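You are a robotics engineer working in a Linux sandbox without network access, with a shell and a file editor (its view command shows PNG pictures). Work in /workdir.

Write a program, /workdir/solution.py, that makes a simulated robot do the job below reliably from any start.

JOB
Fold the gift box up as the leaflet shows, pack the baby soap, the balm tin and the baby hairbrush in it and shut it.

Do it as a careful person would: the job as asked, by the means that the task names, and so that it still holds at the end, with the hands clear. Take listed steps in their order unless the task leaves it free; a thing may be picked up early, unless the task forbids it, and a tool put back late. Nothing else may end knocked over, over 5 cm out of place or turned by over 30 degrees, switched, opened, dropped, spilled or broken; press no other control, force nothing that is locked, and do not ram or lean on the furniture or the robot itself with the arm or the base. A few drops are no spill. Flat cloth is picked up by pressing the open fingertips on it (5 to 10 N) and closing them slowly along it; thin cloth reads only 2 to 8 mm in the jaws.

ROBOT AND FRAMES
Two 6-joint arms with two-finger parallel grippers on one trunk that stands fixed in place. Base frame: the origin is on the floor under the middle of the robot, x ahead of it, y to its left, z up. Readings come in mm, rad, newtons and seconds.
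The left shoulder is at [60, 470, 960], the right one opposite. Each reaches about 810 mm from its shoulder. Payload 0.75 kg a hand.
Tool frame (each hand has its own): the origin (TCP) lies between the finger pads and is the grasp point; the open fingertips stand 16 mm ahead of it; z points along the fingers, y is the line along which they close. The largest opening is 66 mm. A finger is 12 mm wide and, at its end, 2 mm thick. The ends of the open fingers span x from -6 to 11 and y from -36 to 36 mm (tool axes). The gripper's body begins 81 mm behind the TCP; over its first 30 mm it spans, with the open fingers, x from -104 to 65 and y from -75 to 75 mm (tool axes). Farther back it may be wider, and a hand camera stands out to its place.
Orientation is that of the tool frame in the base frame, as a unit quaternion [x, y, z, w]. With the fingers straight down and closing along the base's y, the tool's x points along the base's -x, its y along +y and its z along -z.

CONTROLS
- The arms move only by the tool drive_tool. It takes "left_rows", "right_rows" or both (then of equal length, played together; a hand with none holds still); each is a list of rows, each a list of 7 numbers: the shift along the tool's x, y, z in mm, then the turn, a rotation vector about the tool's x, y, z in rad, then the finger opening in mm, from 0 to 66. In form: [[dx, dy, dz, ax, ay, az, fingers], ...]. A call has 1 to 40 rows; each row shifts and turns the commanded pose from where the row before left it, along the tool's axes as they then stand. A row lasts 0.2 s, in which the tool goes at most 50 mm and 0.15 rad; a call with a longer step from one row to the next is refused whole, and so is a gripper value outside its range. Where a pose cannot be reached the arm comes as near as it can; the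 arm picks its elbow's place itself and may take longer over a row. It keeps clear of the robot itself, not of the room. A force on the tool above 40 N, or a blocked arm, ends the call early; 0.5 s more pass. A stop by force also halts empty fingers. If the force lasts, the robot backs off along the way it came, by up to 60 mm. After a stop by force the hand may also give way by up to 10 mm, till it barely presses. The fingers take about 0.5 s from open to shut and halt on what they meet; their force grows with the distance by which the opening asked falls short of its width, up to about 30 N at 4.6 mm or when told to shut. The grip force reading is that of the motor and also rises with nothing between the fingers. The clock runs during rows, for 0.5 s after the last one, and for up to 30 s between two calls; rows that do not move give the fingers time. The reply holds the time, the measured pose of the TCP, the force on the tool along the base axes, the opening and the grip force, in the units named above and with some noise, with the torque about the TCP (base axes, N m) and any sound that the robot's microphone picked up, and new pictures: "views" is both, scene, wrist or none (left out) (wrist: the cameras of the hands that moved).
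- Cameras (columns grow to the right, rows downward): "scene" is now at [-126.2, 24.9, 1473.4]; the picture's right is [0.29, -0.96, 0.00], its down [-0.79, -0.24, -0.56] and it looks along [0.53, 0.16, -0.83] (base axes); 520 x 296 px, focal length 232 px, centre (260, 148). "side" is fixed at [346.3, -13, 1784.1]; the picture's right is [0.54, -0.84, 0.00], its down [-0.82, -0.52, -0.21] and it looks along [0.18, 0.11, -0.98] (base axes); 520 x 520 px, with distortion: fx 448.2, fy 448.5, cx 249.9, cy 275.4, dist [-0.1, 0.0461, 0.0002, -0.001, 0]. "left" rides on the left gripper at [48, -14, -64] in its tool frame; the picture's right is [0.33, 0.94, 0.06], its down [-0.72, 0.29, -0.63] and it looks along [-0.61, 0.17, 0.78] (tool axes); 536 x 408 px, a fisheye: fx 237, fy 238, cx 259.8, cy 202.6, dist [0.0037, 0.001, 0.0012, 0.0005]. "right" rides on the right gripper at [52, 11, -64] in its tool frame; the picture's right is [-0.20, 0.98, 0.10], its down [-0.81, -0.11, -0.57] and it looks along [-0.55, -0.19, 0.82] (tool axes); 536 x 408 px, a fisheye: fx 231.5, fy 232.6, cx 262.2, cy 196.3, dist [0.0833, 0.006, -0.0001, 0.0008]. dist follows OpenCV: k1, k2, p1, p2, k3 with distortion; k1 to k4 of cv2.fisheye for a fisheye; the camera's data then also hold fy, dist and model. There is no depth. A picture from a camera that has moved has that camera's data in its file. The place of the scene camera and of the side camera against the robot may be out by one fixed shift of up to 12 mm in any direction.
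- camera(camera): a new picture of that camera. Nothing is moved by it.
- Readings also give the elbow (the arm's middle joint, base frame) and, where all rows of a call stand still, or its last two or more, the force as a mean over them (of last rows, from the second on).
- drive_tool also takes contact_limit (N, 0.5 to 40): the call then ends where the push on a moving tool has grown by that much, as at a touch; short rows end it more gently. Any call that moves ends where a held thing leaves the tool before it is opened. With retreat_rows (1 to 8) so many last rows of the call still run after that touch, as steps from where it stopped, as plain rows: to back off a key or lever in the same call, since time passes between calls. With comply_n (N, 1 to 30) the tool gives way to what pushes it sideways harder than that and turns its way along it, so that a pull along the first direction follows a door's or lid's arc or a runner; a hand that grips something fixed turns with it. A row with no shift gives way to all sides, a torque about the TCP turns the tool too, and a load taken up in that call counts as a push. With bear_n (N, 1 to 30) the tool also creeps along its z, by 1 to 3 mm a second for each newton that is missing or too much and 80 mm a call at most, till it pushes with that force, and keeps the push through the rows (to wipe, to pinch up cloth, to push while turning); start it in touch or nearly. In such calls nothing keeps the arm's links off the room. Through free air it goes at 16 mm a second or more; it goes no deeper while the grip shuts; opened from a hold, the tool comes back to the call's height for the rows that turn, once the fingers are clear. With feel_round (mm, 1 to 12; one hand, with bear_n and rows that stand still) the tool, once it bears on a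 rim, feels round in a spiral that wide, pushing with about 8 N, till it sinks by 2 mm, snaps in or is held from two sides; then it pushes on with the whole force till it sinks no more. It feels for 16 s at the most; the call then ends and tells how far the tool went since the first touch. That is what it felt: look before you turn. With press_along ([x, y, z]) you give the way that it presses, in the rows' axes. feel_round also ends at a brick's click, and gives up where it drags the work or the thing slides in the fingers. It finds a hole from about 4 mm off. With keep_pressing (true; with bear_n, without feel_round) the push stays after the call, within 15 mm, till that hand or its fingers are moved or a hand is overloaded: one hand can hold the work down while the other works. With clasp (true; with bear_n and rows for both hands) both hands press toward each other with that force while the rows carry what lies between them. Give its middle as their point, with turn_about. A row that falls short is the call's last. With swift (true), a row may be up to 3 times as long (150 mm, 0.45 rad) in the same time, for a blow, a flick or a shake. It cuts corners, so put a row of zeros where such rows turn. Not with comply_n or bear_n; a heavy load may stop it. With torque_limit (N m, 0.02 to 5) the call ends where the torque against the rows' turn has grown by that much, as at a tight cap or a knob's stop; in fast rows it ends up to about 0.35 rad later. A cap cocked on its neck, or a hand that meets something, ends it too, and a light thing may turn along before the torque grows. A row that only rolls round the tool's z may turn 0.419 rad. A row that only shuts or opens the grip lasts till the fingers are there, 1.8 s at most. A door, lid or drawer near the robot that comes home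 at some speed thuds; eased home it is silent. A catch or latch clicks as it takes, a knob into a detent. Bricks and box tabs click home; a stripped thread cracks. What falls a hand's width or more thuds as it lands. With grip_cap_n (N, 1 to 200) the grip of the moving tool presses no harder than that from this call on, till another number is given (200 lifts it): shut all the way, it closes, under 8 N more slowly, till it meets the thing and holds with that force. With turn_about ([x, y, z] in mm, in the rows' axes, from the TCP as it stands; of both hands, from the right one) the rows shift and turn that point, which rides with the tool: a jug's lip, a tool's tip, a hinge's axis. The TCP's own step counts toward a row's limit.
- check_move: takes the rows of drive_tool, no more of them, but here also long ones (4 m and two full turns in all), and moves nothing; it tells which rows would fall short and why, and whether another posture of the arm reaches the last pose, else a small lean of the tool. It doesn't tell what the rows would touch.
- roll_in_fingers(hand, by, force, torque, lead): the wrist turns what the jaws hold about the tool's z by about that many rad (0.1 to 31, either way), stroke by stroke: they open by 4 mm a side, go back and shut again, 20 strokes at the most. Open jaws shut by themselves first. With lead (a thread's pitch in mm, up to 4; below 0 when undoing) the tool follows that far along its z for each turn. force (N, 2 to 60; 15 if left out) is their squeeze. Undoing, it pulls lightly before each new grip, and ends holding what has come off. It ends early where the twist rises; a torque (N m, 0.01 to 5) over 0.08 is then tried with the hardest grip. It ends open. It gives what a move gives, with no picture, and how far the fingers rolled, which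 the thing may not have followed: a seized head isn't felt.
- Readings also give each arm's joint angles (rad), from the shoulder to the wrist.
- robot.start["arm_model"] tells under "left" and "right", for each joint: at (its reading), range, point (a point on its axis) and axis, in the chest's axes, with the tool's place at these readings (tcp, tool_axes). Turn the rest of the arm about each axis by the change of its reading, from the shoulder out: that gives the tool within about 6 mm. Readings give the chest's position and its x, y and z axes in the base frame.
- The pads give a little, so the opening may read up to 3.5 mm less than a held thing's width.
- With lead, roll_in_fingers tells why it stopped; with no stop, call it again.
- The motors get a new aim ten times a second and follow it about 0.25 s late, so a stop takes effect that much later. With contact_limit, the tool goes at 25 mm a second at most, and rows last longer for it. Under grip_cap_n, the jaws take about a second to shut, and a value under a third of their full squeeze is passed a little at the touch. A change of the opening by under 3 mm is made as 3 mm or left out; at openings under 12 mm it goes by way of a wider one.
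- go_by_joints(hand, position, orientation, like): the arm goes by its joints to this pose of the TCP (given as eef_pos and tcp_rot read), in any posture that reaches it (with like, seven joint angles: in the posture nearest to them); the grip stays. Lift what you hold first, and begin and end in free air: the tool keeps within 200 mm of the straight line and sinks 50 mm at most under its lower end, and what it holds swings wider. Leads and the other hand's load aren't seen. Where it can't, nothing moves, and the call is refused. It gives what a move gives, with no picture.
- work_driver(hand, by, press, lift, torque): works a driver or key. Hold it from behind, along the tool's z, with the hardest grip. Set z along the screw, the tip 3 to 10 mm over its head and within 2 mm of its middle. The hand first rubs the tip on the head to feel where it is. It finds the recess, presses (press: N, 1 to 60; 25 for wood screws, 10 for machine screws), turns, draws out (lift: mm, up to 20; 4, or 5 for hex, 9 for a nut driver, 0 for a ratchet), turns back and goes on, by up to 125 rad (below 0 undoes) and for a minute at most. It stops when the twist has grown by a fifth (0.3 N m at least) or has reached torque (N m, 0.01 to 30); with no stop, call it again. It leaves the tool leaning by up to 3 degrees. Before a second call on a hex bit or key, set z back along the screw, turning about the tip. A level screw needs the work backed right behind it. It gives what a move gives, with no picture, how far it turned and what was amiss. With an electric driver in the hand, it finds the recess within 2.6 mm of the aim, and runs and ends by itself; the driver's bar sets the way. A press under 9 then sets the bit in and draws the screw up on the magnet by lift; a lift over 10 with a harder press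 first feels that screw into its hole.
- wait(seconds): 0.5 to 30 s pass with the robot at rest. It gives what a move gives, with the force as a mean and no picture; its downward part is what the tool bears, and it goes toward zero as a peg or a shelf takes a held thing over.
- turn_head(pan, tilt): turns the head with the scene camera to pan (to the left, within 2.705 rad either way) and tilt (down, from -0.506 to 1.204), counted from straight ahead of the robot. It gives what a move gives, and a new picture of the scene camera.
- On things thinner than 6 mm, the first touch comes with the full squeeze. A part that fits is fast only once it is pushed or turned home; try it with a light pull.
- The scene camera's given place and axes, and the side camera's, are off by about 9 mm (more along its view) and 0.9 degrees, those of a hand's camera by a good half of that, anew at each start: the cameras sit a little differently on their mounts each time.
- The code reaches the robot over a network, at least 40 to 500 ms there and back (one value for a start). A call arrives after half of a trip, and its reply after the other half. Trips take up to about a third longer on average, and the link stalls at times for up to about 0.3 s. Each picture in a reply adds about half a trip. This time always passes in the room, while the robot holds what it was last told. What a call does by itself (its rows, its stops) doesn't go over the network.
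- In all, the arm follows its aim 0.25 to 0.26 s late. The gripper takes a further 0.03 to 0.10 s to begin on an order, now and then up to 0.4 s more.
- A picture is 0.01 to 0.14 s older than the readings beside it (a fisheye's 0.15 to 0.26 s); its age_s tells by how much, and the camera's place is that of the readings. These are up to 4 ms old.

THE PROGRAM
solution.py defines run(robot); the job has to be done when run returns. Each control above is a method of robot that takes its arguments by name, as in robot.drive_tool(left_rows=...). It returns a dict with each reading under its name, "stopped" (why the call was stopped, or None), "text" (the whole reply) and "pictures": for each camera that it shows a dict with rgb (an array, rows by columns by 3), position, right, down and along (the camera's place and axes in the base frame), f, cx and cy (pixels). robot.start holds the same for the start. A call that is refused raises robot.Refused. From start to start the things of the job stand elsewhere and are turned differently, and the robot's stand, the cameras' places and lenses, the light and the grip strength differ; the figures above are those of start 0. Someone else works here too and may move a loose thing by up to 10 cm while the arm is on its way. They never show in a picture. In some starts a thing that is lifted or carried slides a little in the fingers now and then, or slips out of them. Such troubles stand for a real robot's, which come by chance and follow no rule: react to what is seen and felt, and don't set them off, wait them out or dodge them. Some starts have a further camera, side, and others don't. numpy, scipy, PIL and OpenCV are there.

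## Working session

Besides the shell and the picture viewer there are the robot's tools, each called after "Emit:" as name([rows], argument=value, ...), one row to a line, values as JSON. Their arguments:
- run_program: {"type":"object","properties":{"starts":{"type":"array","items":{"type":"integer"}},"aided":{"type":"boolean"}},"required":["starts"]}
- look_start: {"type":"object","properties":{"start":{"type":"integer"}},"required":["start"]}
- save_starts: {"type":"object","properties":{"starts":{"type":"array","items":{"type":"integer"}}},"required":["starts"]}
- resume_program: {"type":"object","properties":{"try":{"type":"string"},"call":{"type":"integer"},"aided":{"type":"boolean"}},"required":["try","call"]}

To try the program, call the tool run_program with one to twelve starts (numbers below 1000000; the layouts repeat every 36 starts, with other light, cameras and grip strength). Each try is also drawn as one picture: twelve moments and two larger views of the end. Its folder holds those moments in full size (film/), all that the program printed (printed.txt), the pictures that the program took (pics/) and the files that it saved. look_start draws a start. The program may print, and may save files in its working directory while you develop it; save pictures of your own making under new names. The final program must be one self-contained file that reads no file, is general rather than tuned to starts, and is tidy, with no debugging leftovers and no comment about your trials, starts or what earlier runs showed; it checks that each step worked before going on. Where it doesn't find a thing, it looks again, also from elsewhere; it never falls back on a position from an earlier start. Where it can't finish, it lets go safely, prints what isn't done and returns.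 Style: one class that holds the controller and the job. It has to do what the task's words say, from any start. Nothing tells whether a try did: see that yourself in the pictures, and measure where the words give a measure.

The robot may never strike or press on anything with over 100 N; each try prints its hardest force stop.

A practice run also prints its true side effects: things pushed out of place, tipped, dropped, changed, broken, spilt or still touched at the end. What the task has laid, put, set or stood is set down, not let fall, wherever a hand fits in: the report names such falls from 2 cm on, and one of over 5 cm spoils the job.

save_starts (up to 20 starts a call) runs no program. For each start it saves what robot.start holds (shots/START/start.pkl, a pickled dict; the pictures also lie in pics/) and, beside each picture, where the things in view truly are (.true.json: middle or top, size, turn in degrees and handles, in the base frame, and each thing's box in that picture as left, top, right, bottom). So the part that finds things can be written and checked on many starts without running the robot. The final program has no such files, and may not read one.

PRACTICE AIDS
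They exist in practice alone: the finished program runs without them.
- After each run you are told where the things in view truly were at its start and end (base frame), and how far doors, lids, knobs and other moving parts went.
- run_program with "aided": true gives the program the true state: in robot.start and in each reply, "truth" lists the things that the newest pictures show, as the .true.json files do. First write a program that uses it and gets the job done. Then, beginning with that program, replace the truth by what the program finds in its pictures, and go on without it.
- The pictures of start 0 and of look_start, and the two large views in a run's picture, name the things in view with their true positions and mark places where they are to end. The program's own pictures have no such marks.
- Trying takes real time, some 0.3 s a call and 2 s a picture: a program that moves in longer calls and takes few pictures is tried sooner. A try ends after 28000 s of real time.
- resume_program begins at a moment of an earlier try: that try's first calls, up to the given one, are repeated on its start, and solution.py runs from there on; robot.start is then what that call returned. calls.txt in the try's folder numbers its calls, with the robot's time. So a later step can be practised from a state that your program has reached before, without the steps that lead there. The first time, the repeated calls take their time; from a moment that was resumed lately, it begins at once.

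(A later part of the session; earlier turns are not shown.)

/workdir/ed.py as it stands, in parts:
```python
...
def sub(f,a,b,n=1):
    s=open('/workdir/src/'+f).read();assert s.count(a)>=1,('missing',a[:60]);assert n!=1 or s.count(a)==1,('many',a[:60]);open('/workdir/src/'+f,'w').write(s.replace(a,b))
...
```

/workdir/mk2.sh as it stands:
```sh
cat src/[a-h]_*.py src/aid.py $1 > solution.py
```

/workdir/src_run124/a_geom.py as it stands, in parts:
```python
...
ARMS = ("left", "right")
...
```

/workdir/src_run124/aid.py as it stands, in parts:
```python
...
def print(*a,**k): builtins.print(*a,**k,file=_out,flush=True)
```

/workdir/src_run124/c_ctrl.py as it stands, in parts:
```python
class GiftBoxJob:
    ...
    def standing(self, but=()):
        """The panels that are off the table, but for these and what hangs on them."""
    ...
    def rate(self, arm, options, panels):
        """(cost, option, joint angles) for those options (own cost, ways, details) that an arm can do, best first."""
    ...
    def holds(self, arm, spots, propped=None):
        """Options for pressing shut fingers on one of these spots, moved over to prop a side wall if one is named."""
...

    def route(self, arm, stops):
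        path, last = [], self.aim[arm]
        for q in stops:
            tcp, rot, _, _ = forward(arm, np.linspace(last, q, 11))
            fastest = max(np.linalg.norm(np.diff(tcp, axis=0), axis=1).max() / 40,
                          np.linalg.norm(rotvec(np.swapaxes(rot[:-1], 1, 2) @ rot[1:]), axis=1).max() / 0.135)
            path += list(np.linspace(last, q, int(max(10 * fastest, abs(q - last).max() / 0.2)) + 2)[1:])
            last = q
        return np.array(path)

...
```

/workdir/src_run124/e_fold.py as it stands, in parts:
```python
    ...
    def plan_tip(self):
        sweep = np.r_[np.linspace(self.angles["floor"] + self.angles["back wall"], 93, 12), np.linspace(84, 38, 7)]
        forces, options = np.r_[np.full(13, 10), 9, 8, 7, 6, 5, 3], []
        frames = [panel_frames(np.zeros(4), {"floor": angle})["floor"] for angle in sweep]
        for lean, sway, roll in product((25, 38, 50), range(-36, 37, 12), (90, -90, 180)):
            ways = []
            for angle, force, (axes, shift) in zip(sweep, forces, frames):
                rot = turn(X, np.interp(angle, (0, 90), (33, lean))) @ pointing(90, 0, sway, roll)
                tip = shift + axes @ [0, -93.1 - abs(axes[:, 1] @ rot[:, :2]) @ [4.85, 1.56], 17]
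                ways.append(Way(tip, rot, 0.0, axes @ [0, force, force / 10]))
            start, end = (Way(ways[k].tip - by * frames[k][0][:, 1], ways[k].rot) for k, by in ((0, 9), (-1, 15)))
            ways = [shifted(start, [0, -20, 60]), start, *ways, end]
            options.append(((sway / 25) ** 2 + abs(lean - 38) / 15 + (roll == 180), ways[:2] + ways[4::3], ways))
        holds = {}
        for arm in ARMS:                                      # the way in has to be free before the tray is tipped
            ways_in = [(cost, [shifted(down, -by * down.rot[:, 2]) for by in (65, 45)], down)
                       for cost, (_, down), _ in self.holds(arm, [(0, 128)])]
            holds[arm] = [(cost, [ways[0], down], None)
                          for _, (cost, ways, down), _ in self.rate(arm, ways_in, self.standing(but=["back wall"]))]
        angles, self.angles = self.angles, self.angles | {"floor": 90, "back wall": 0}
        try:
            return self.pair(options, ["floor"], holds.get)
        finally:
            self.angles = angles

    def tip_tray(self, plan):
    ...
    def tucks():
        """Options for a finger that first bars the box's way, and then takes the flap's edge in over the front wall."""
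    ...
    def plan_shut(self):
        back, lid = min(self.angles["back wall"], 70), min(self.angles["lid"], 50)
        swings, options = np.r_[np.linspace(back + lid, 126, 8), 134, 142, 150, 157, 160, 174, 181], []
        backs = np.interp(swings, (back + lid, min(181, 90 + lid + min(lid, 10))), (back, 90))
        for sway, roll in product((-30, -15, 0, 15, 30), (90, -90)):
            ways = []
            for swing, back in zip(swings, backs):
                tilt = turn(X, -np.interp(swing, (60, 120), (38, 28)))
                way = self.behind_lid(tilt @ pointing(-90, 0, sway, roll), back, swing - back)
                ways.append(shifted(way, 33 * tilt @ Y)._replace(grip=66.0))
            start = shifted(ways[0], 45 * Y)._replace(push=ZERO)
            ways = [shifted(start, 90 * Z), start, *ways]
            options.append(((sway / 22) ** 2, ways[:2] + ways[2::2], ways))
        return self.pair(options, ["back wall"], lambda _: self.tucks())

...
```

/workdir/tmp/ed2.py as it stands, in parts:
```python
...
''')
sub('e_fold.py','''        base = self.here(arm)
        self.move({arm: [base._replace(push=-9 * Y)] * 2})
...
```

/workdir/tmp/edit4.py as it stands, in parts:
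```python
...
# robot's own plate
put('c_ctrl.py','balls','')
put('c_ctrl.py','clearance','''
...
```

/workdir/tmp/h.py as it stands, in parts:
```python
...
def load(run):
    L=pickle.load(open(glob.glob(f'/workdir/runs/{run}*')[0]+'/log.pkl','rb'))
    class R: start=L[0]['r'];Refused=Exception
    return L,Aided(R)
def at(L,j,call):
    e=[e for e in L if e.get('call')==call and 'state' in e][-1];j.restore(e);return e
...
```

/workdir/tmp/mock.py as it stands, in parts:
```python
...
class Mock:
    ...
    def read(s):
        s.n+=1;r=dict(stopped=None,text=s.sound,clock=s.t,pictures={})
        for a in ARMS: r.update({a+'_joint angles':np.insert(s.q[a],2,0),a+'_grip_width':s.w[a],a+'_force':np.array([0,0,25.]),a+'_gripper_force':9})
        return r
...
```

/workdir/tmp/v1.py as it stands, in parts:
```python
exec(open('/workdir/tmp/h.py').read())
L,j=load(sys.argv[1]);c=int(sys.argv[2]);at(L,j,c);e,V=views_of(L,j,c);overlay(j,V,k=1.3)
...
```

```bash
cd /workdir && cat src/h_job.py src/aid.py; cat x.py; cat xd.py; cat xr.py
```

```text
    # ---- The job

    def survey(self):
        """Find the box, the table and the leaflet, and calibrate from a safe height."""
        for arm in ARMS:
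            self.view_of(arm, self.robot.start["pictures"][arm])
        self.drive({arm: [(q, 66.0, ZERO, np.zeros(6)) for q in self.route(arm, [PARKED])] for arm in ARMS})
        for pan in (0.12, 0.45, -0.25):
            self.robot.turn_head(pan=pan, tilt=0.88)
            self.bracket.pop("scene", None)
            if self.find_box(view := self.snap("scene")) > 0.25:
                break
        else:
            raise Setback("the box is not to be seen")
        self.find_leaflet(view)
        self.calibrate(4, [280])
        self.find_leaflet(view)
        self.find_table(view)
        self.margin = 0.0

    def arrange(self):
        """Bring the box to where both hands reach it, with room round it."""
        self.find_things(self.head_view())
        poses, costs = self.berths()
        goal = poses[costs.argmin()]
        around = [goal + [x, y, 0, 0] for x, y in product((-25, 25), (-20, 20))]
        poses = [*np.linspace(self.pose, goal, 6), *around]
        self.clear_way(poses)
        for name in SIZES:                                    # later the box would bar the way from one hand to the other
            if np.linalg.norm(self.things[name].centre - SHOULDER["right"]) > FARTHEST:
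                self.put_aside(name, poses)
                self.clear_way(poses)
        self.slide_box(goal)

    def let_go(self):
        """Free the hands from whatever they touch, and lift them."""
        for arm in ARMS:
            here = self.here(arm)
            self.move({arm: [here._replace(grip=min(66.0, self.opening(arm) + 16))] * 3}, grip_cap_n=FIRM)
        for arm in sorted(ARMS, key=lambda arm: -self.tip_in_box(arm)[2]):
            if self.tip_in_box(arm)[2] < 130:
                self.withdraw(arm)

    def goes_through(self, action, *details):
        try:
            action(*details)
        except (Setback, ValueError, self.robot.Refused) as setback:
            print("Setback:", str(setback).split("(the")[0])
            return False
        return True

    def attempt(self, action, *details):
        """Whether an action goes through; after a setback the hands are freed."""
        if self.goes_through(action, *details):
            return True
        for _ in range(3):
            if self.goes_through(self.let_go):
                break
        return False

    def bite_step(self, name, *moved):
        return Step(title := f"fold the {name}", self.plan_bite, self.bite, (name, self.tries[title]), (name, *moved))

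    def rolled(self):
        return self.angles["front wall"] > 82

    def tipped(self):
        return self.angles["floor"] > 10

    def lid_slope(self):
        return self.angles["back wall"] + self.angles["lid"]

    def ear_step(self, ears, enough):
        """The step for the first of these ears that is not folded far enough, if any."""
        for ear in ears:
            tries, side = self.tries[title := f"fold the {ear}"], PANELS[ear].parent
            if self.angles[ear] < (enough if tries < 4 else 72):
                return Step(title, self.plan_ear, self.fold_ear, (ear, 169 + 2 * min(tries, 2)), (side, *EARS[side]))
        return None

    def lowering_step(self, title):
        return Step(title, self.plan_tow, self.tow, (np.zeros(4), self.angles["floor"]), ("floor", "wall top"))

    def wall_step(self):
        """The next step for the side walls, their ears and the front wall."""
        angle, chain, back_ears = self.angles, ("front wall", *EARS), [back for _, back in EARS.values()]
        press, latch = "press the tabs home", "push the tabs into their slots"
        if self.rolled():
            if self.tries[press] <= self.tries[latch]:
                return Step(press, self.plan_home, self.press_home, (-86, 31), chain)
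            if self.clicks < 2 and self.tries[latch] < 3:
                return Step(latch, self.plan_front, self.roll_front, (LATCH_PATH,), chain)
            return None if self.tries["fold the back wall"] else self.ear_step(back_ears, 83)
        self.clicks = self.tries[press] = self.tries[latch] = 0
        if self.tipped():
            return self.lowering_step("lower the tray")
        for side, ears in EARS.items():
            if angle[side] < 50:
                return self.bite_step(side)
            tries = self.tries[title := f"set the {side} upright"]
            if angle[side] < (95, 88, 86, 82, 80, 0)[tries] and max(angle[ear] for ear in ears) < 25:
                return Step(title, self.plan_side, self.fold_side, (side, 157 + 2 * min(tries, 2)), (side, *ears))
        if step := self.ear_step(sum(EARS.values(), ()), 86 if angle["front wall"] < 30 else 72):
            return step
        if self.front_edge()[1] < 8:
            return self.bite_step("inner wall")
        if angle["front wall"] < 30:
            return Step("raise the front wall", self.plan_rise, self.raise_front, (), chain)
        for side in EARS:
            if angle[side] < 87 and self.tries[f"true the {side}"] < 3:
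                return Step(f"true the {side}", self.plan_true, self.true_side, (side,), (side,))
        return Step(title := "roll the inner wall in", self.plan_roll, self.roll_front, (self.tries[title],), chain)

    def lid_step(self):
        """The next step for the lid and what goes under it."""
        angle = self.angles
        if self.lid_slope() > 172:
            shut = self.lid_slope() > 175 or self.tries[title := "press the lid down"]
            return None if shut else Step(title, self.plan_home, self.press_home, (-72, 12), ("back wall",))
        if self.lid_slope() > 150:
            return Step("tuck the flap in", self.plan_shut, self.shut_from_ajar, (), ("back wall", "flap"))
        for name, enough in (("right wing", 92), ("left wing", 92), ("flap", 42)):
            set_well = angle[name] >= enough and self.bent[name] >= 120 - 4 * self.tries[f"fold the {name}"]
            if not set_well and not self.tries["set the tray down"]:
                if self.tipped():
                    return self.bite_step(name, "floor")
                if self.lid_slope() > 28 and self.tries["tip the tray up"] < 2 * self.tries["fold the back wall"]:
                    return Step("tip the tray up", self.plan_tow, self.tow, (np.zeros(4), -42), ("floor",))
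                return Step("fold the back wall", self.plan_tip, self.tip_tray, (), ("floor", "wall top"))
        if self.tipped():
            return self.lowering_step("set the tray down")
        for name in PACKING_ORDER:
            if name not in self.packed:
                return Step(f"pack the {name}", self.plan_pack, self.pack, (name,), ("floor",))
        for name in ("left wing", "right wing"):
            if angle[name] < 91 and self.tries[title := f"bend the {name} in"] <= self.tries["shut the lid"]:
                return Step(title, self.plan_wing, self.bend_wing, (name,), (name,))
        return Step("shut the lid", self.plan_shut, self.shut_lid, (), ("back wall", "flap"))

    def do(self, step):
        self.bring_within_reach(step)
        self.clear_way([self.pose], 20)
        step.act(step.plan(*step.details), *step.details)

    def fold_and_pack(self):
        """Do what the box still needs, measuring it after every step."""
        while step := self.wall_step() or self.lid_step():
            if self.tries[step.title] >= {self.bite: 14, self.pack: 9}.get(step.act, 6):
                raise Setback(f"could not {step.title}")
            self.tries[step.title] += 1
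            if self.attempt(self.do, step):
                self.snags = {arm: [] for arm in ARMS}
            self.insist(self.look, *step.moved)

    def insist(self, action, *details):
        if not any(self.attempt(action, *details) for _ in range(3)):
            raise Setback(f"could not {action.__name__}")

    def not_done(self):
        parts = {"folding the walls": self.rolled(), "folding the wings and the flap": self.tries["set the tray down"]}
        parts |= {f"packing the {name}": name in self.packed for name in PACKING_ORDER}
        return [part for part, done in parts.items() if not done] + ["shutting the lid"]

    def work(self):
        """Do the job, or as much of it as can be done, and leave the hands clear."""
        try:
            self.insist(self.survey)
            self.insist(self.arrange)
            self.insist(self.calibrate, 8, [150, 220])
            self.fold_and_pack()
            print("The box is folded, packed and shut.")
        except Exception as trouble:
            print(f"Giving up: {trouble}. Not done: {', '.join(self.not_done())}.")
            self.attempt(self.let_go)
        for arm in ARMS:
            self.attempt(self.park, arm)

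import pickle, time, copy, builtins, glob
np.set_printoptions(precision=2, suppress=True, linewidth=200)
class Logged:
    def __init__(s, robot): s.robot=robot; s.start=robot.start; s.Refused=robot.Refused; s.log=[dict(tag='start',r=robot.start)]; s.base=0
    def __getattr__(s, name):
        def call(**k):
            r=getattr(s.robot,name)(**k); s.log.append(dict(tag=name,r=r))
            if name=='drive_tool':
                if r['stopped']: print('   !',s.base+len(s.log)-1,r['stopped'][11:].replace('the force on the tool passed its limit at ','').split(';')[0].split('(the')[0])
                for l in r['text'].split('\n'):
                    if 'reach' in l or 'heard' in l: print('   !',s.base+len(s.log)-1,l[:160])
            return r
        return call
def tname(n): return n[9:].replace('lid wing','wing').replace('lid flap','flap')
def short(n): return ''.join(w[0] for w in n.split()) if ' ' in n else n
I=lambda a,f='%.0f':','.join(f%x for x in a)
NAMES=dict(soap='baby soap',tin='balm tin',brush='baby hairbrush')
class Aided(GiftBoxJob):
    verbose=False;cheat=False
    def __init__(s, robot, resume=None):
        super().__init__(Logged(robot));s.T={}
        if resume:
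            L=pickle.load(open(glob.glob(f'/workdir/runs/{resume[0]}*')[0]+'/log.pkl','rb'))
            s.restore([e for e in L if e.get('call')==resume[1]][-1]);s.robot.base=resume[1]
            for e in L: s.lens.update({n:{k:v for k,v in p.items() if k!='rgb'} for n,p in e['r'].get('pictures',{}).items()})
    def restore(s,e):
        s.__dict__.update(copy.deepcopy(e['state']));s.bent=e['state'].get('bent',Counter());s.cost=[0];s.things={k:Thing(*t) for k,t in s.things.items()}
    def n(s): return s.robot.base+len(s.robot.log)-1
    def state(s): return {**copy.deepcopy({k:v for k,v in s.__dict__.items() if k not in('robot','things','blind','verbose','cheat','loud','last_step')}),'blind':dict(s.blind),'things':{k:tuple(t) for k,t in s.things.items()}}
    def mark(s, tag): s.robot.log[-1].update(mark=tag,call=s.n(),state=s.state())
    def snap(s,name):
        v=super().snap(name)
        if name=='scene': s.T={}
        s.T.update({t['name']:t for t in s.robot.log[-1]['r'].get('truth') or []});return v
    def move(s,ways,*a,**k):
        super().move(ways,*a,**k)
        if s.verbose:
            T={}
            for c in [*ways,'scene']: T.update({t['name']:t for t in s.robot.camera(camera=c).get('truth') or []})
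            R=spin(Z,s.pose[3])
            print('  ',s.n(),*[f"{a[0]}:({I(s.tip_in_box(a))}) m({I(s.miss(a))}) F({I(np.array(s.reading[a+'_force'])@R)}) w{s.opening(a):.0f}" for a in ways],*[f"{short(tname(n))}={t['now']:.0f}" for n,t in sorted(T.items()) if 'now' in t and abs(t['now']-s.angles[tname(n)])>3])
    def calibrate(s,*a):
        super().calibrate(*a);b=s.T.get('gift box',{'centre':s.pose[:3]})
        print(s.n(),'cal',I(s.pose*[1,1,1,57.3]),'err',I(s.pose[:3]-b['centre']),*[I(np.degrees(s.offsets[a]),'%.1f')+' '+I(s.shift[a]) for a in ARMS],'cpu %.0f'%time.process_time());s.mark('cal')
    def look(s,*a): s.was=s.pose.copy();return super().look(*a)
    def measure(s,views,poses,moved):
        s.robot.log[-1].update(before=s.state(),moved=moved,views=[(v.name,v.picture,v.joints) for v in views]);p=s.was;A=dict(s.angles)
        super().measure(views,poses,moved);T={tname(n):t['now'] for n,t in s.T.items() if 'now' in t}
        if s.angles['floor']>5 and 'back wall' in T: T['floor']=T.pop('back wall')
        print(s.n(),'look',*(['d('+I((s.pose-p)*[1,1,1,57.3])+')'] if abs((s.pose-p)*[1,1,1,150]).max()>3 else []),*[f"{short(n)}={a:.0f}"+(f"/{T[n]:.0f}" if abs(T.get(n,a)-a)>1.5 else '') for n,a in s.angles.items() if abs(T.get(n,a)-a)>3 or abs(a-A[n])>3 or n in moved[:1]])
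        if s.cheat: s.angles.update(T)
        s.mark('look')
    def spot(s,view,name,*a):
        s.robot.log[-1].setdefault('spots',[]).append((s.state(),(view.name,view.picture,view.joints),name,a));ok=super().spot(view,name,*a);t=s.things.get(name);T=s.T.get(NAMES[name]);b=s.T.get('gift box')
        print(s.n(),'see',name,t and I([*t.centre[:2],t.heading]),'%.2f'%s.last,t and T and b and 'err '+I([*(s.in_box(t.centre)-(np.array(T['centre'])-b['centre'])@spin(Z,s.pose[3]))[:2],(t.heading-T['yaw']+180)%360-180][:2+(name!='tin')]) or '');return ok
    def adopt(s,name,found,*a):
        s.last=max([0]+[f[0] for f in found]);b=s.things.get(name);super().adopt(name,found,*a)
        if b and np.linalg.norm(s.things[name].centre-b.centre)>25: print(s.n(),'head sees',name,'moved to',I(s.things[name].centre[:2]),'%.2f'%s.last)
    def carry(s,name,places):
        super().carry(name,places);t=s.things[name];print(s.n(),'laid',name,I([*t.centre[:2],t.heading]));s.mark('laid')
    def plan_slide(s,gap):
        r=super().plan_slide(gap);print(s.n(),'slide from',I(s.pose*[1,1,1,57.3]),'gap',I(gap*[1,1,1,57.3]),*[a[0]+'('+I(w[1].tip[:2])+')%.0f'%np.linalg.norm(w[-1].tip-w[1].tip) for a,w in r.items()]);s.mark('slide');return r
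    def plan_tow(s,gap,sink):
        r=super().plan_tow(gap,sink);sink or print(s.n(),'tow from',I(s.pose*[1,1,1,57.3]),'gap',I(gap*[1,1,1,57.3]),'%.0f'%r[0],r[1]);return r
    def do(s,step):
        p=step.plan
        def plan(*a):
            r=p(*a);s.cost=r[:2];return r
        if s.last_step and s.tries[s.last_step[0]]>s.last_step[1]: raise SystemError('halt')
        s.verbose=any(w in step.title for w in s.loud)
        try: super().do(step._replace(plan=plan))
        finally: s.verbose=False;print(s.n(),step.title.replace('fold the ',''),'%.0f'%s.cost[0],*s.cost[1:],end=': ')
    cost=[0];loud=();last_step=None
    def save(s):
        print('end',s.n(),'cpu %.0f'%time.process_time())
        for e in s.robot.log:
            for p in e['r'].get('pictures',{}).values(): p.pop('rgb',None)
            e.pop('spots',None)
        pickle.dump(s.robot.log,open('log.pkl','wb'))
_out=open('out.txt','w')
def print(*a,**k): builtins.print(*a,**k,file=_out,flush=True)
def run(robot):
    j=Aided(robot)
    try:
        j.work()
    except Exception:
        import traceback;print(traceback.format_exc()[-600:])
    j.save()
class Short(Aided):
    def tuck_flap(s,plan):
        if not s.tries['spoilt']:
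            s.tries['spoilt']=1;by=(6,8,10,14)[int(abs(s.robot.start['left_eef_pos'][0])*10)%4];print('short by',by)
            a,b,c,(ready,tucked,*rest)=plan;plan=a,b,c,(ready,shifted(tucked,-by*Y)._replace(push=3*Y),*rest)
        super().tuck_flap(plan)
def run(robot):
    Short.loud=('shut','tuck')
    j=Short(robot)
    try:
        j.work()
    except Exception:
        import traceback;print(traceback.format_exc()[-600:])
    j.save()
def run(robot):
    j=None
    for run_,call in RESUMES if robot.start.get('clock',1)>0 else ():
        L=pickle.load(open(f'/workdir/runs/{run_}/log.pkl','rb'));t=[e['r'] for e in L[:call+1] if 'left_eef_pos' in e['r']][-1];del L
        if all(np.abs(np.subtract(t[a+'_eef_pos'],robot.start[a+'_eef_pos'])).max()<3 for a in ARMS): j=Aided(robot,(run_,call));break
    try:
        if j: body(j,run_,call)
        else: j=Aided(robot);j.work()
    except Exception:
        import traceback;print(traceback.format_exc()[-600:])
    j.save()
```

```bash
cd /workdir && export OMP_NUM_THREADS=1 && sh mk2.sh x.py && cat > tmp/aj.py <<'E'
exec(open('/workdir/tmp/h.py').read())
L,j=load('124_start341'); at(L,j,1305)
print(j.angles, j.pose)
o=j.pair
def pair(options,moving,helps,propped=None):
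    for arm in ARMS:
        w=j.rate(arm,options,j.standing(but=moving)); h=j.rate(arm,helps(arm),j.standing())
        h2=j.rate(arm,helps(arm),j.standing(but=['back wall']))
        print(arm,'works',[round(x[0],1) for x in w],'holds',[round(x[0],1) for x in h],[round(x[0],1) for x in h2])
    return o(options,moving,helps,propped)
j.pair=pair
try: print(j.plan_shut()[:2])
except Exception as e: print(repr(e))
j.angles|={'back wall':34,'lid':0}
print(j.plan_shut()[:2])
E
python tmp/aj.py; tail -30 runs/124_start341*/out.txt | cut -c1-200
```

```text
{'floor': np.float64(0.35107566177482774), 'left side': 90.0, 'right side': 90.0, 'left front ear': 90.0, 'right front ear': 90.0, 'left back ear': np.float64(91.7073409455916), 'right back ear': np.float64(89.7350627291439), 'front wall': 90.0, 'wall top': 90.0, 'inner wall': 90.0, 'back wall': np.float64(85.20932664604209), 'lid': np.float64(81.4844669936609), 'left wing': np.float64(98.23293041314395), 'right wing': np.float64(97.75927840686205), 'flap': np.float64(73.01244237802084)} [419.28  21.8  734.76  -0.02]
left works [np.float64(0.0), np.float64(0.5), np.float64(2.0), np.float64(6.2)] holds [] []
right works [] holds [] [np.float64(2.9), np.float64(3.0), np.float64(4.6), np.float64(4.7), np.float64(6.1), np.float64(8.4)]
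Setback('out of reach')
left works [np.float64(0.0), np.float64(0.5), np.float64(2.0), np.float64(6.2)] holds [] []
right works [] holds [np.float64(2.9), np.float64(3.0), np.float64(4.6), np.float64(4.7), np.float64(6.1), np.float64(8.4)] [np.float64(2.9), np.float64(3.0), np.float64(4.6), np.float64(4.7), np.float64(6.1), np.float64(8.4)]
(np.float64(2.9010546678329425), 'left')
   1253 l:(-2,65,92) m(-2,-2,1) F(1,0,2) w66 bw=90 lid=45 rw=96
   1256 l:(-1,77,70) m(-1,-1,1) F(0,-1,4) w66 bw=90 lid=52 rw=96
   1259 l:(1,75,63) m(1,1,1) F(-3,2,2) w66 bw=90 lid=59 rw=96
   1262 l:(0,72,55) m(0,1,-1) F(-2,1,4) w66 bw=90 lid=67 rw=96
   1265 l:(2,66,55) m(2,3,-1) F(-3,3,2) w66 bw=90 lid=69 rw=96
   1268 l:(2,65,56) m(2,1,-0) F(-3,3,2) w66 bw=90 lid=68 rw=96
   1271 r:(1,-160,92) m(1,-1,-0) F(0,-1,-2) w0 bw=90 lid=68 rw=96
short by 14
   1274 r:(-1,-113,67) m(-1,1,-0) F(-3,-1,1) w0 bw=90 lid=68 rw=96
   1277 r:(-1,-90,57) m(-1,2,1) F(-2,-2,1) w0 bw=90 lid=68 flap=91 rw=96
   1280 l:(2,62,47) m(2,2,5) F(-2,5,16) w66 bw=90 lid=76 flap=95 rw=96
   1283 r:(-0,-160,92) m(-0,-1,-0) F(3,1,-2) w0 bw=91 lid=76 flap=94 rw=96
   1286 l:(4,60,46) m(4,1,12) F(-6,9,25) w66 bw=91 lid=76 flap=94 rbe=93 rw=96
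   1289 l:(1,70,55) m(-2,0,-2) F(2,-2,-2) w66 bw=86 lid=81 flap=88 rw=96
   1292 l:(1,71,123) m(-0,1,-2) F(-0,0,-2) w66 bw=86 lid=81 flap=88 rw=96
1292 shut the lid 3 left: 1305 look d(3,-6,0,0) bw=85 lid=81 flap=73/88
1305 tuck the flap in 3 left: Setback: out of reach
1320 look bw=85 lid=82 flap=73/88
1320 tuck the flap in 3 left: Setback: out of reach
1335 look bw=84/86 lid=82/81 lw=93/98 rw=101/96 flap=73/88
1335 tuck the flap in 3 left: Setback: out of reach
1350 look bw=84/86 lid=83/81 lw=87/98 rw=101/96 flap=73/88
1350 tuck the flap in 3 left: Setback: out of reach
1365 look bw=84/86 lid=83/81 lw=87/98 rw=101/96 flap=73/88
1365 tuck the flap in 3 left: Setback: out of reach
1381 look bw=84/86 lid=83/81 lw=86/98 rw=100/96 flap=73/88
1381 tuck the flap in 3 left: Setback: out of reach
1396 look bw=84/86 lid=83/81 lw=85/98 rw=101/96 flap=73/88
Giving up: could not tuck the flap in. Not done: shutting the lid.
end 1400 cpu 572
```

```bash
cd /workdir && export OMP_NUM_THREADS=1 && cat > tmp/e125.py <<'E'
import sys;sys.path.insert(0,'/workdir')
from ed import *
sub('c_ctrl.py','''    def route(self, arm, stops):''','''    def pair_at(self, angles, *details):
        """The same, for a step during which some hinges are at other angles than now."""
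        now, self.angles = self.angles, self.angles | angles
        try:
            return self.pair(*details)
        finally:
            self.angles = now

    def route(self, arm, stops):''')
sub('e_fold.py','''        angles, self.angles = self.angles, self.angles | {"floor": 90, "back wall": 0}
        try:
            return self.pair(options, ["floor"], holds.get)
        finally:
            self.angles = angles
''','''        return self.pair_at({"floor": 90, "back wall": 0}, options, ["floor"], holds.get)
''')
sub('e_fold.py','''        return self.pair(options, ["back wall"], lambda _: self.tucks())''','''        return self.pair_at({"back wall": back, "lid": lid}, options, ["back wall"], lambda _: self.tucks())''')
E
python tmp/e125.py && sh mk2.sh x.py && python tmp/aj.py; for d in runs/124_*; do echo $d; grep -h -A0 "short by" $d/out.txt; grep -E "shut the lid|tuck the flap|press the lid" $d/out.txt | head -3| cut -c1-150; done; grep -B1 Setback runs/124_start362/out.txt | cut -c1-200
```

```text
{'floor': np.float64(0.35107566177482774), 'left side': 90.0, 'right side': 90.0, 'left front ear': 90.0, 'right front ear': 90.0, 'left back ear': np.float64(91.7073409455916), 'right back ear': np.float64(89.7350627291439), 'front wall': 90.0, 'wall top': 90.0, 'inner wall': 90.0, 'back wall': np.float64(85.20932664604209), 'lid': np.float64(81.4844669936609), 'left wing': np.float64(98.23293041314395), 'right wing': np.float64(97.75927840686205), 'flap': np.float64(73.01244237802084)} [419.28  21.8  734.76  -0.02]
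left works [np.float64(0.0), np.float64(0.5), np.float64(2.0), np.float64(6.2)] holds [] []
right works [] holds [] [np.float64(2.9), np.float64(3.0), np.float64(4.6), np.float64(4.7), np.float64(6.1), np.float64(8.4)]
Setback('out of reach')
left works [np.float64(0.0), np.float64(0.5), np.float64(2.0), np.float64(6.2)] holds [] []
right works [] holds [np.float64(2.9), np.float64(3.0), np.float64(4.6), np.float64(4.7), np.float64(6.1), np.float64(8.4)] [np.float64(2.9), np.float64(3.0), np.float64(4.6), np.float64(4.7), np.float64(6.1), np.float64(8.4)]
(np.float64(2.9010546678329425), 'left')
runs/124_start341
short by 14
1292 shut the lid 3 left: 1305 look d(3,-6,0,0) bw=85 lid=81 flap=73/88
1305 tuck the flap in 3 left: Setback: out of reach
1320 tuck the flap in 3 left: Setback: out of reach
runs/124_start351
short by 6
1217 shut the lid 3 left: 1230 look bw=88 flap=68/85
runs/124_start352
short by 10
1563 shut the lid 3 left: 1589 look d(1,-5,-0,-1) bw=87 flap=69/85
runs/124_start354
short by 8
1170 shut the lid 3 left: 1184 look d(-0,-5,0,0) lbe=93/90 bw=87 lid=96 flap=62/85
runs/124_start356
short by 8
1260 shut the lid 3 left: 1273 look lbe=93/90 bw=88 lid=90/95 flap=67/85
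runs/124_start358
short by 10
1231 shut the lid 3 left: 1244 look bw=89/88 lid=89/95 rw=100/96 flap=70/85
runs/124_start362
short by 6
1425 shut the lid 3 left: 1440 look d(-5,4,-0,-0) rbe=93/90 bw=88 rw=101/97 flap=65/85
runs/124_start367
short by 8
1355 shut the lid 3 left: 1368 look rbe=86/90 bw=86/88 lid=97/95 rw=98/94 flap=68/85
   ! 769 row 4 (right hand): the held thing left the tool
794 roll the inner wall in 4 right: Setback: a finger is caught
Setback: a finger is caught
Setback: a finger is caught
Setback: a finger is caught
   ! 804 row 3 (right hand): the arm was blocked
Setback: stopped in row 3 (right hand): the arm was blocked; the commanded pose is now the measured one
```

```bash
cd /workdir && export OMP_NUM_THREADS=1 && cat > tmp/e125.py <<'E'
import sys;sys.path.insert(0,'/workdir')
from ed import *
sub('e_fold.py','''self.pair_at({"back wall": back, "lid": lid}, options''','''self.pair_at({"back wall": min(back, 50), "lid": min(lid, 15)}, options''')
E
python tmp/e125.py && sh mk2.sh x.py && python tmp/aj.py | tail -6; grep -n "pair_at" src/*.py | awk '{print length($0)": "$0}'; awk 'length>126' src/[a-h]_*.py | wc -l; grep -B3 -A8 "769 row" runs/124_start362/out.txt | cut -c1-220; sed -n '/^794/,$p' runs/124_start362/out.txt | head -24 | cut -c1-200
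```

```text
left works [np.float64(0.0), np.float64(0.5), np.float64(2.0), np.float64(6.2)] holds [] []
right works [] holds [np.float64(2.9), np.float64(3.0), np.float64(4.6), np.float64(4.7), np.float64(6.1), np.float64(8.4)] [np.float64(2.9), np.float64(3.0), np.float64(4.6), np.float64(4.7), np.float64(6.1), np.float64(8.4)]
(np.float64(2.9010546678329425), 'left')
left works [np.float64(0.0), np.float64(0.5), np.float64(2.0), np.float64(6.2)] holds [] []
right works [] holds [np.float64(2.9), np.float64(3.0), np.float64(4.6), np.float64(4.7), np.float64(6.1), np.float64(8.4)] [np.float64(2.9), np.float64(3.0), np.float64(4.6), np.float64(4.7), np.float64(6.1), np.float64(8.4)]
(np.float64(2.9010546678329425), 'left')
58: src/c_ctrl.py:263:    def pair_at(self, angles, *details):
107: src/e_fold.py:304:        return self.pair_at({"floor": 90, "back wall": 0}, options, ["floor"], holds.get)
144: src/e_fold.py:382:        return self.pair_at({"back wall": min(back, 50), "lid": min(lid, 15)}, options, ["back wall"], lambda _: self.tucks())
0
720 true the right side 0 left: 729 look d(4,-0,-0,-0) rs=92 wt=-5/1 iw=24/18
736 true the left side 0 left: 745 look d(-7,0,-0,1) ls=90 fw=49/45 wt=-6/1 iw=22/18
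   ! 767 row 5 (right hand): the held thing left the tool
   ! 769 row 4 (right hand): the held thing left the tool
794 roll the inner wall in 4 right: Setback: a finger is caught
Setback: a finger is caught
Setback: a finger is caught
Setback: a finger is caught
   ! 804 row 3 (right hand): the arm was blocked
Setback: stopped in row 3 (right hand): the arm was blocked; the commanded pose is now the measured one
820 look fw=91 wt=90/76 iw=90/103
   ! 823 heard: click, click
794 roll the inner wall in 4 right: Setback: a finger is caught
Setback: a finger is caught
Setback: a finger is caught
Setback: a finger is caught
   ! 804 row 3 (right hand): the arm was blocked
Setback: stopped in row 3 (right hand): the arm was blocked; the commanded pose is now the measured one
820 look fw=91 wt=90/76 iw=90/103
   ! 823 heard: click, click
830 press the tabs home 0 right: 840 look fw=91/89
877 back wall 3 right: 887 look d(3,-1,0,1) floor=39
900 right wing 2 left: 909 look d(-3,-0,-0,0) floor=38 rw=4
923 right wing 1 left: 932 look d(-1,1,-0,2) rw=19
945 right wing 0 left: 954 look d(1,-1,-0,1) rw=36
966 right wing 0 left: 975 look rw=73
988 right wing 0 left: 997 look rw=99/98
998 tow from 405,-76,752,19 gap 40,-24,0,-4 2 right
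1017 look floor=36
1028 left wing 4 left: 1037 look lw=-0
1048 left wing 5 left: 1057 look lw=0
1068 left wing 7 left: 1077 look lw=4
1092 left wing 7 left: 1101 look lw=20
1112 left wing 7 left: 1121 look lw=33
1134 left wing 7 left: 1143 look lw=67/65
1154 left wing 7 left: 1163 look lw=95
```

```bash
cd /workdir && export OMP_NUM_THREADS=1 && sed -i 's/by=(6,8,10,14)/by=(14,15,17,20)/' xd.py && sh mk2.sh xd.py && python -c "import ast;ast.parse(open('solution.py').read())" && rm -rf src_run125 && cp -r src src_run125; df -h /workdir | tail -1
```

```text
/dev/vda        252G  6.0G   76G   8% /
```

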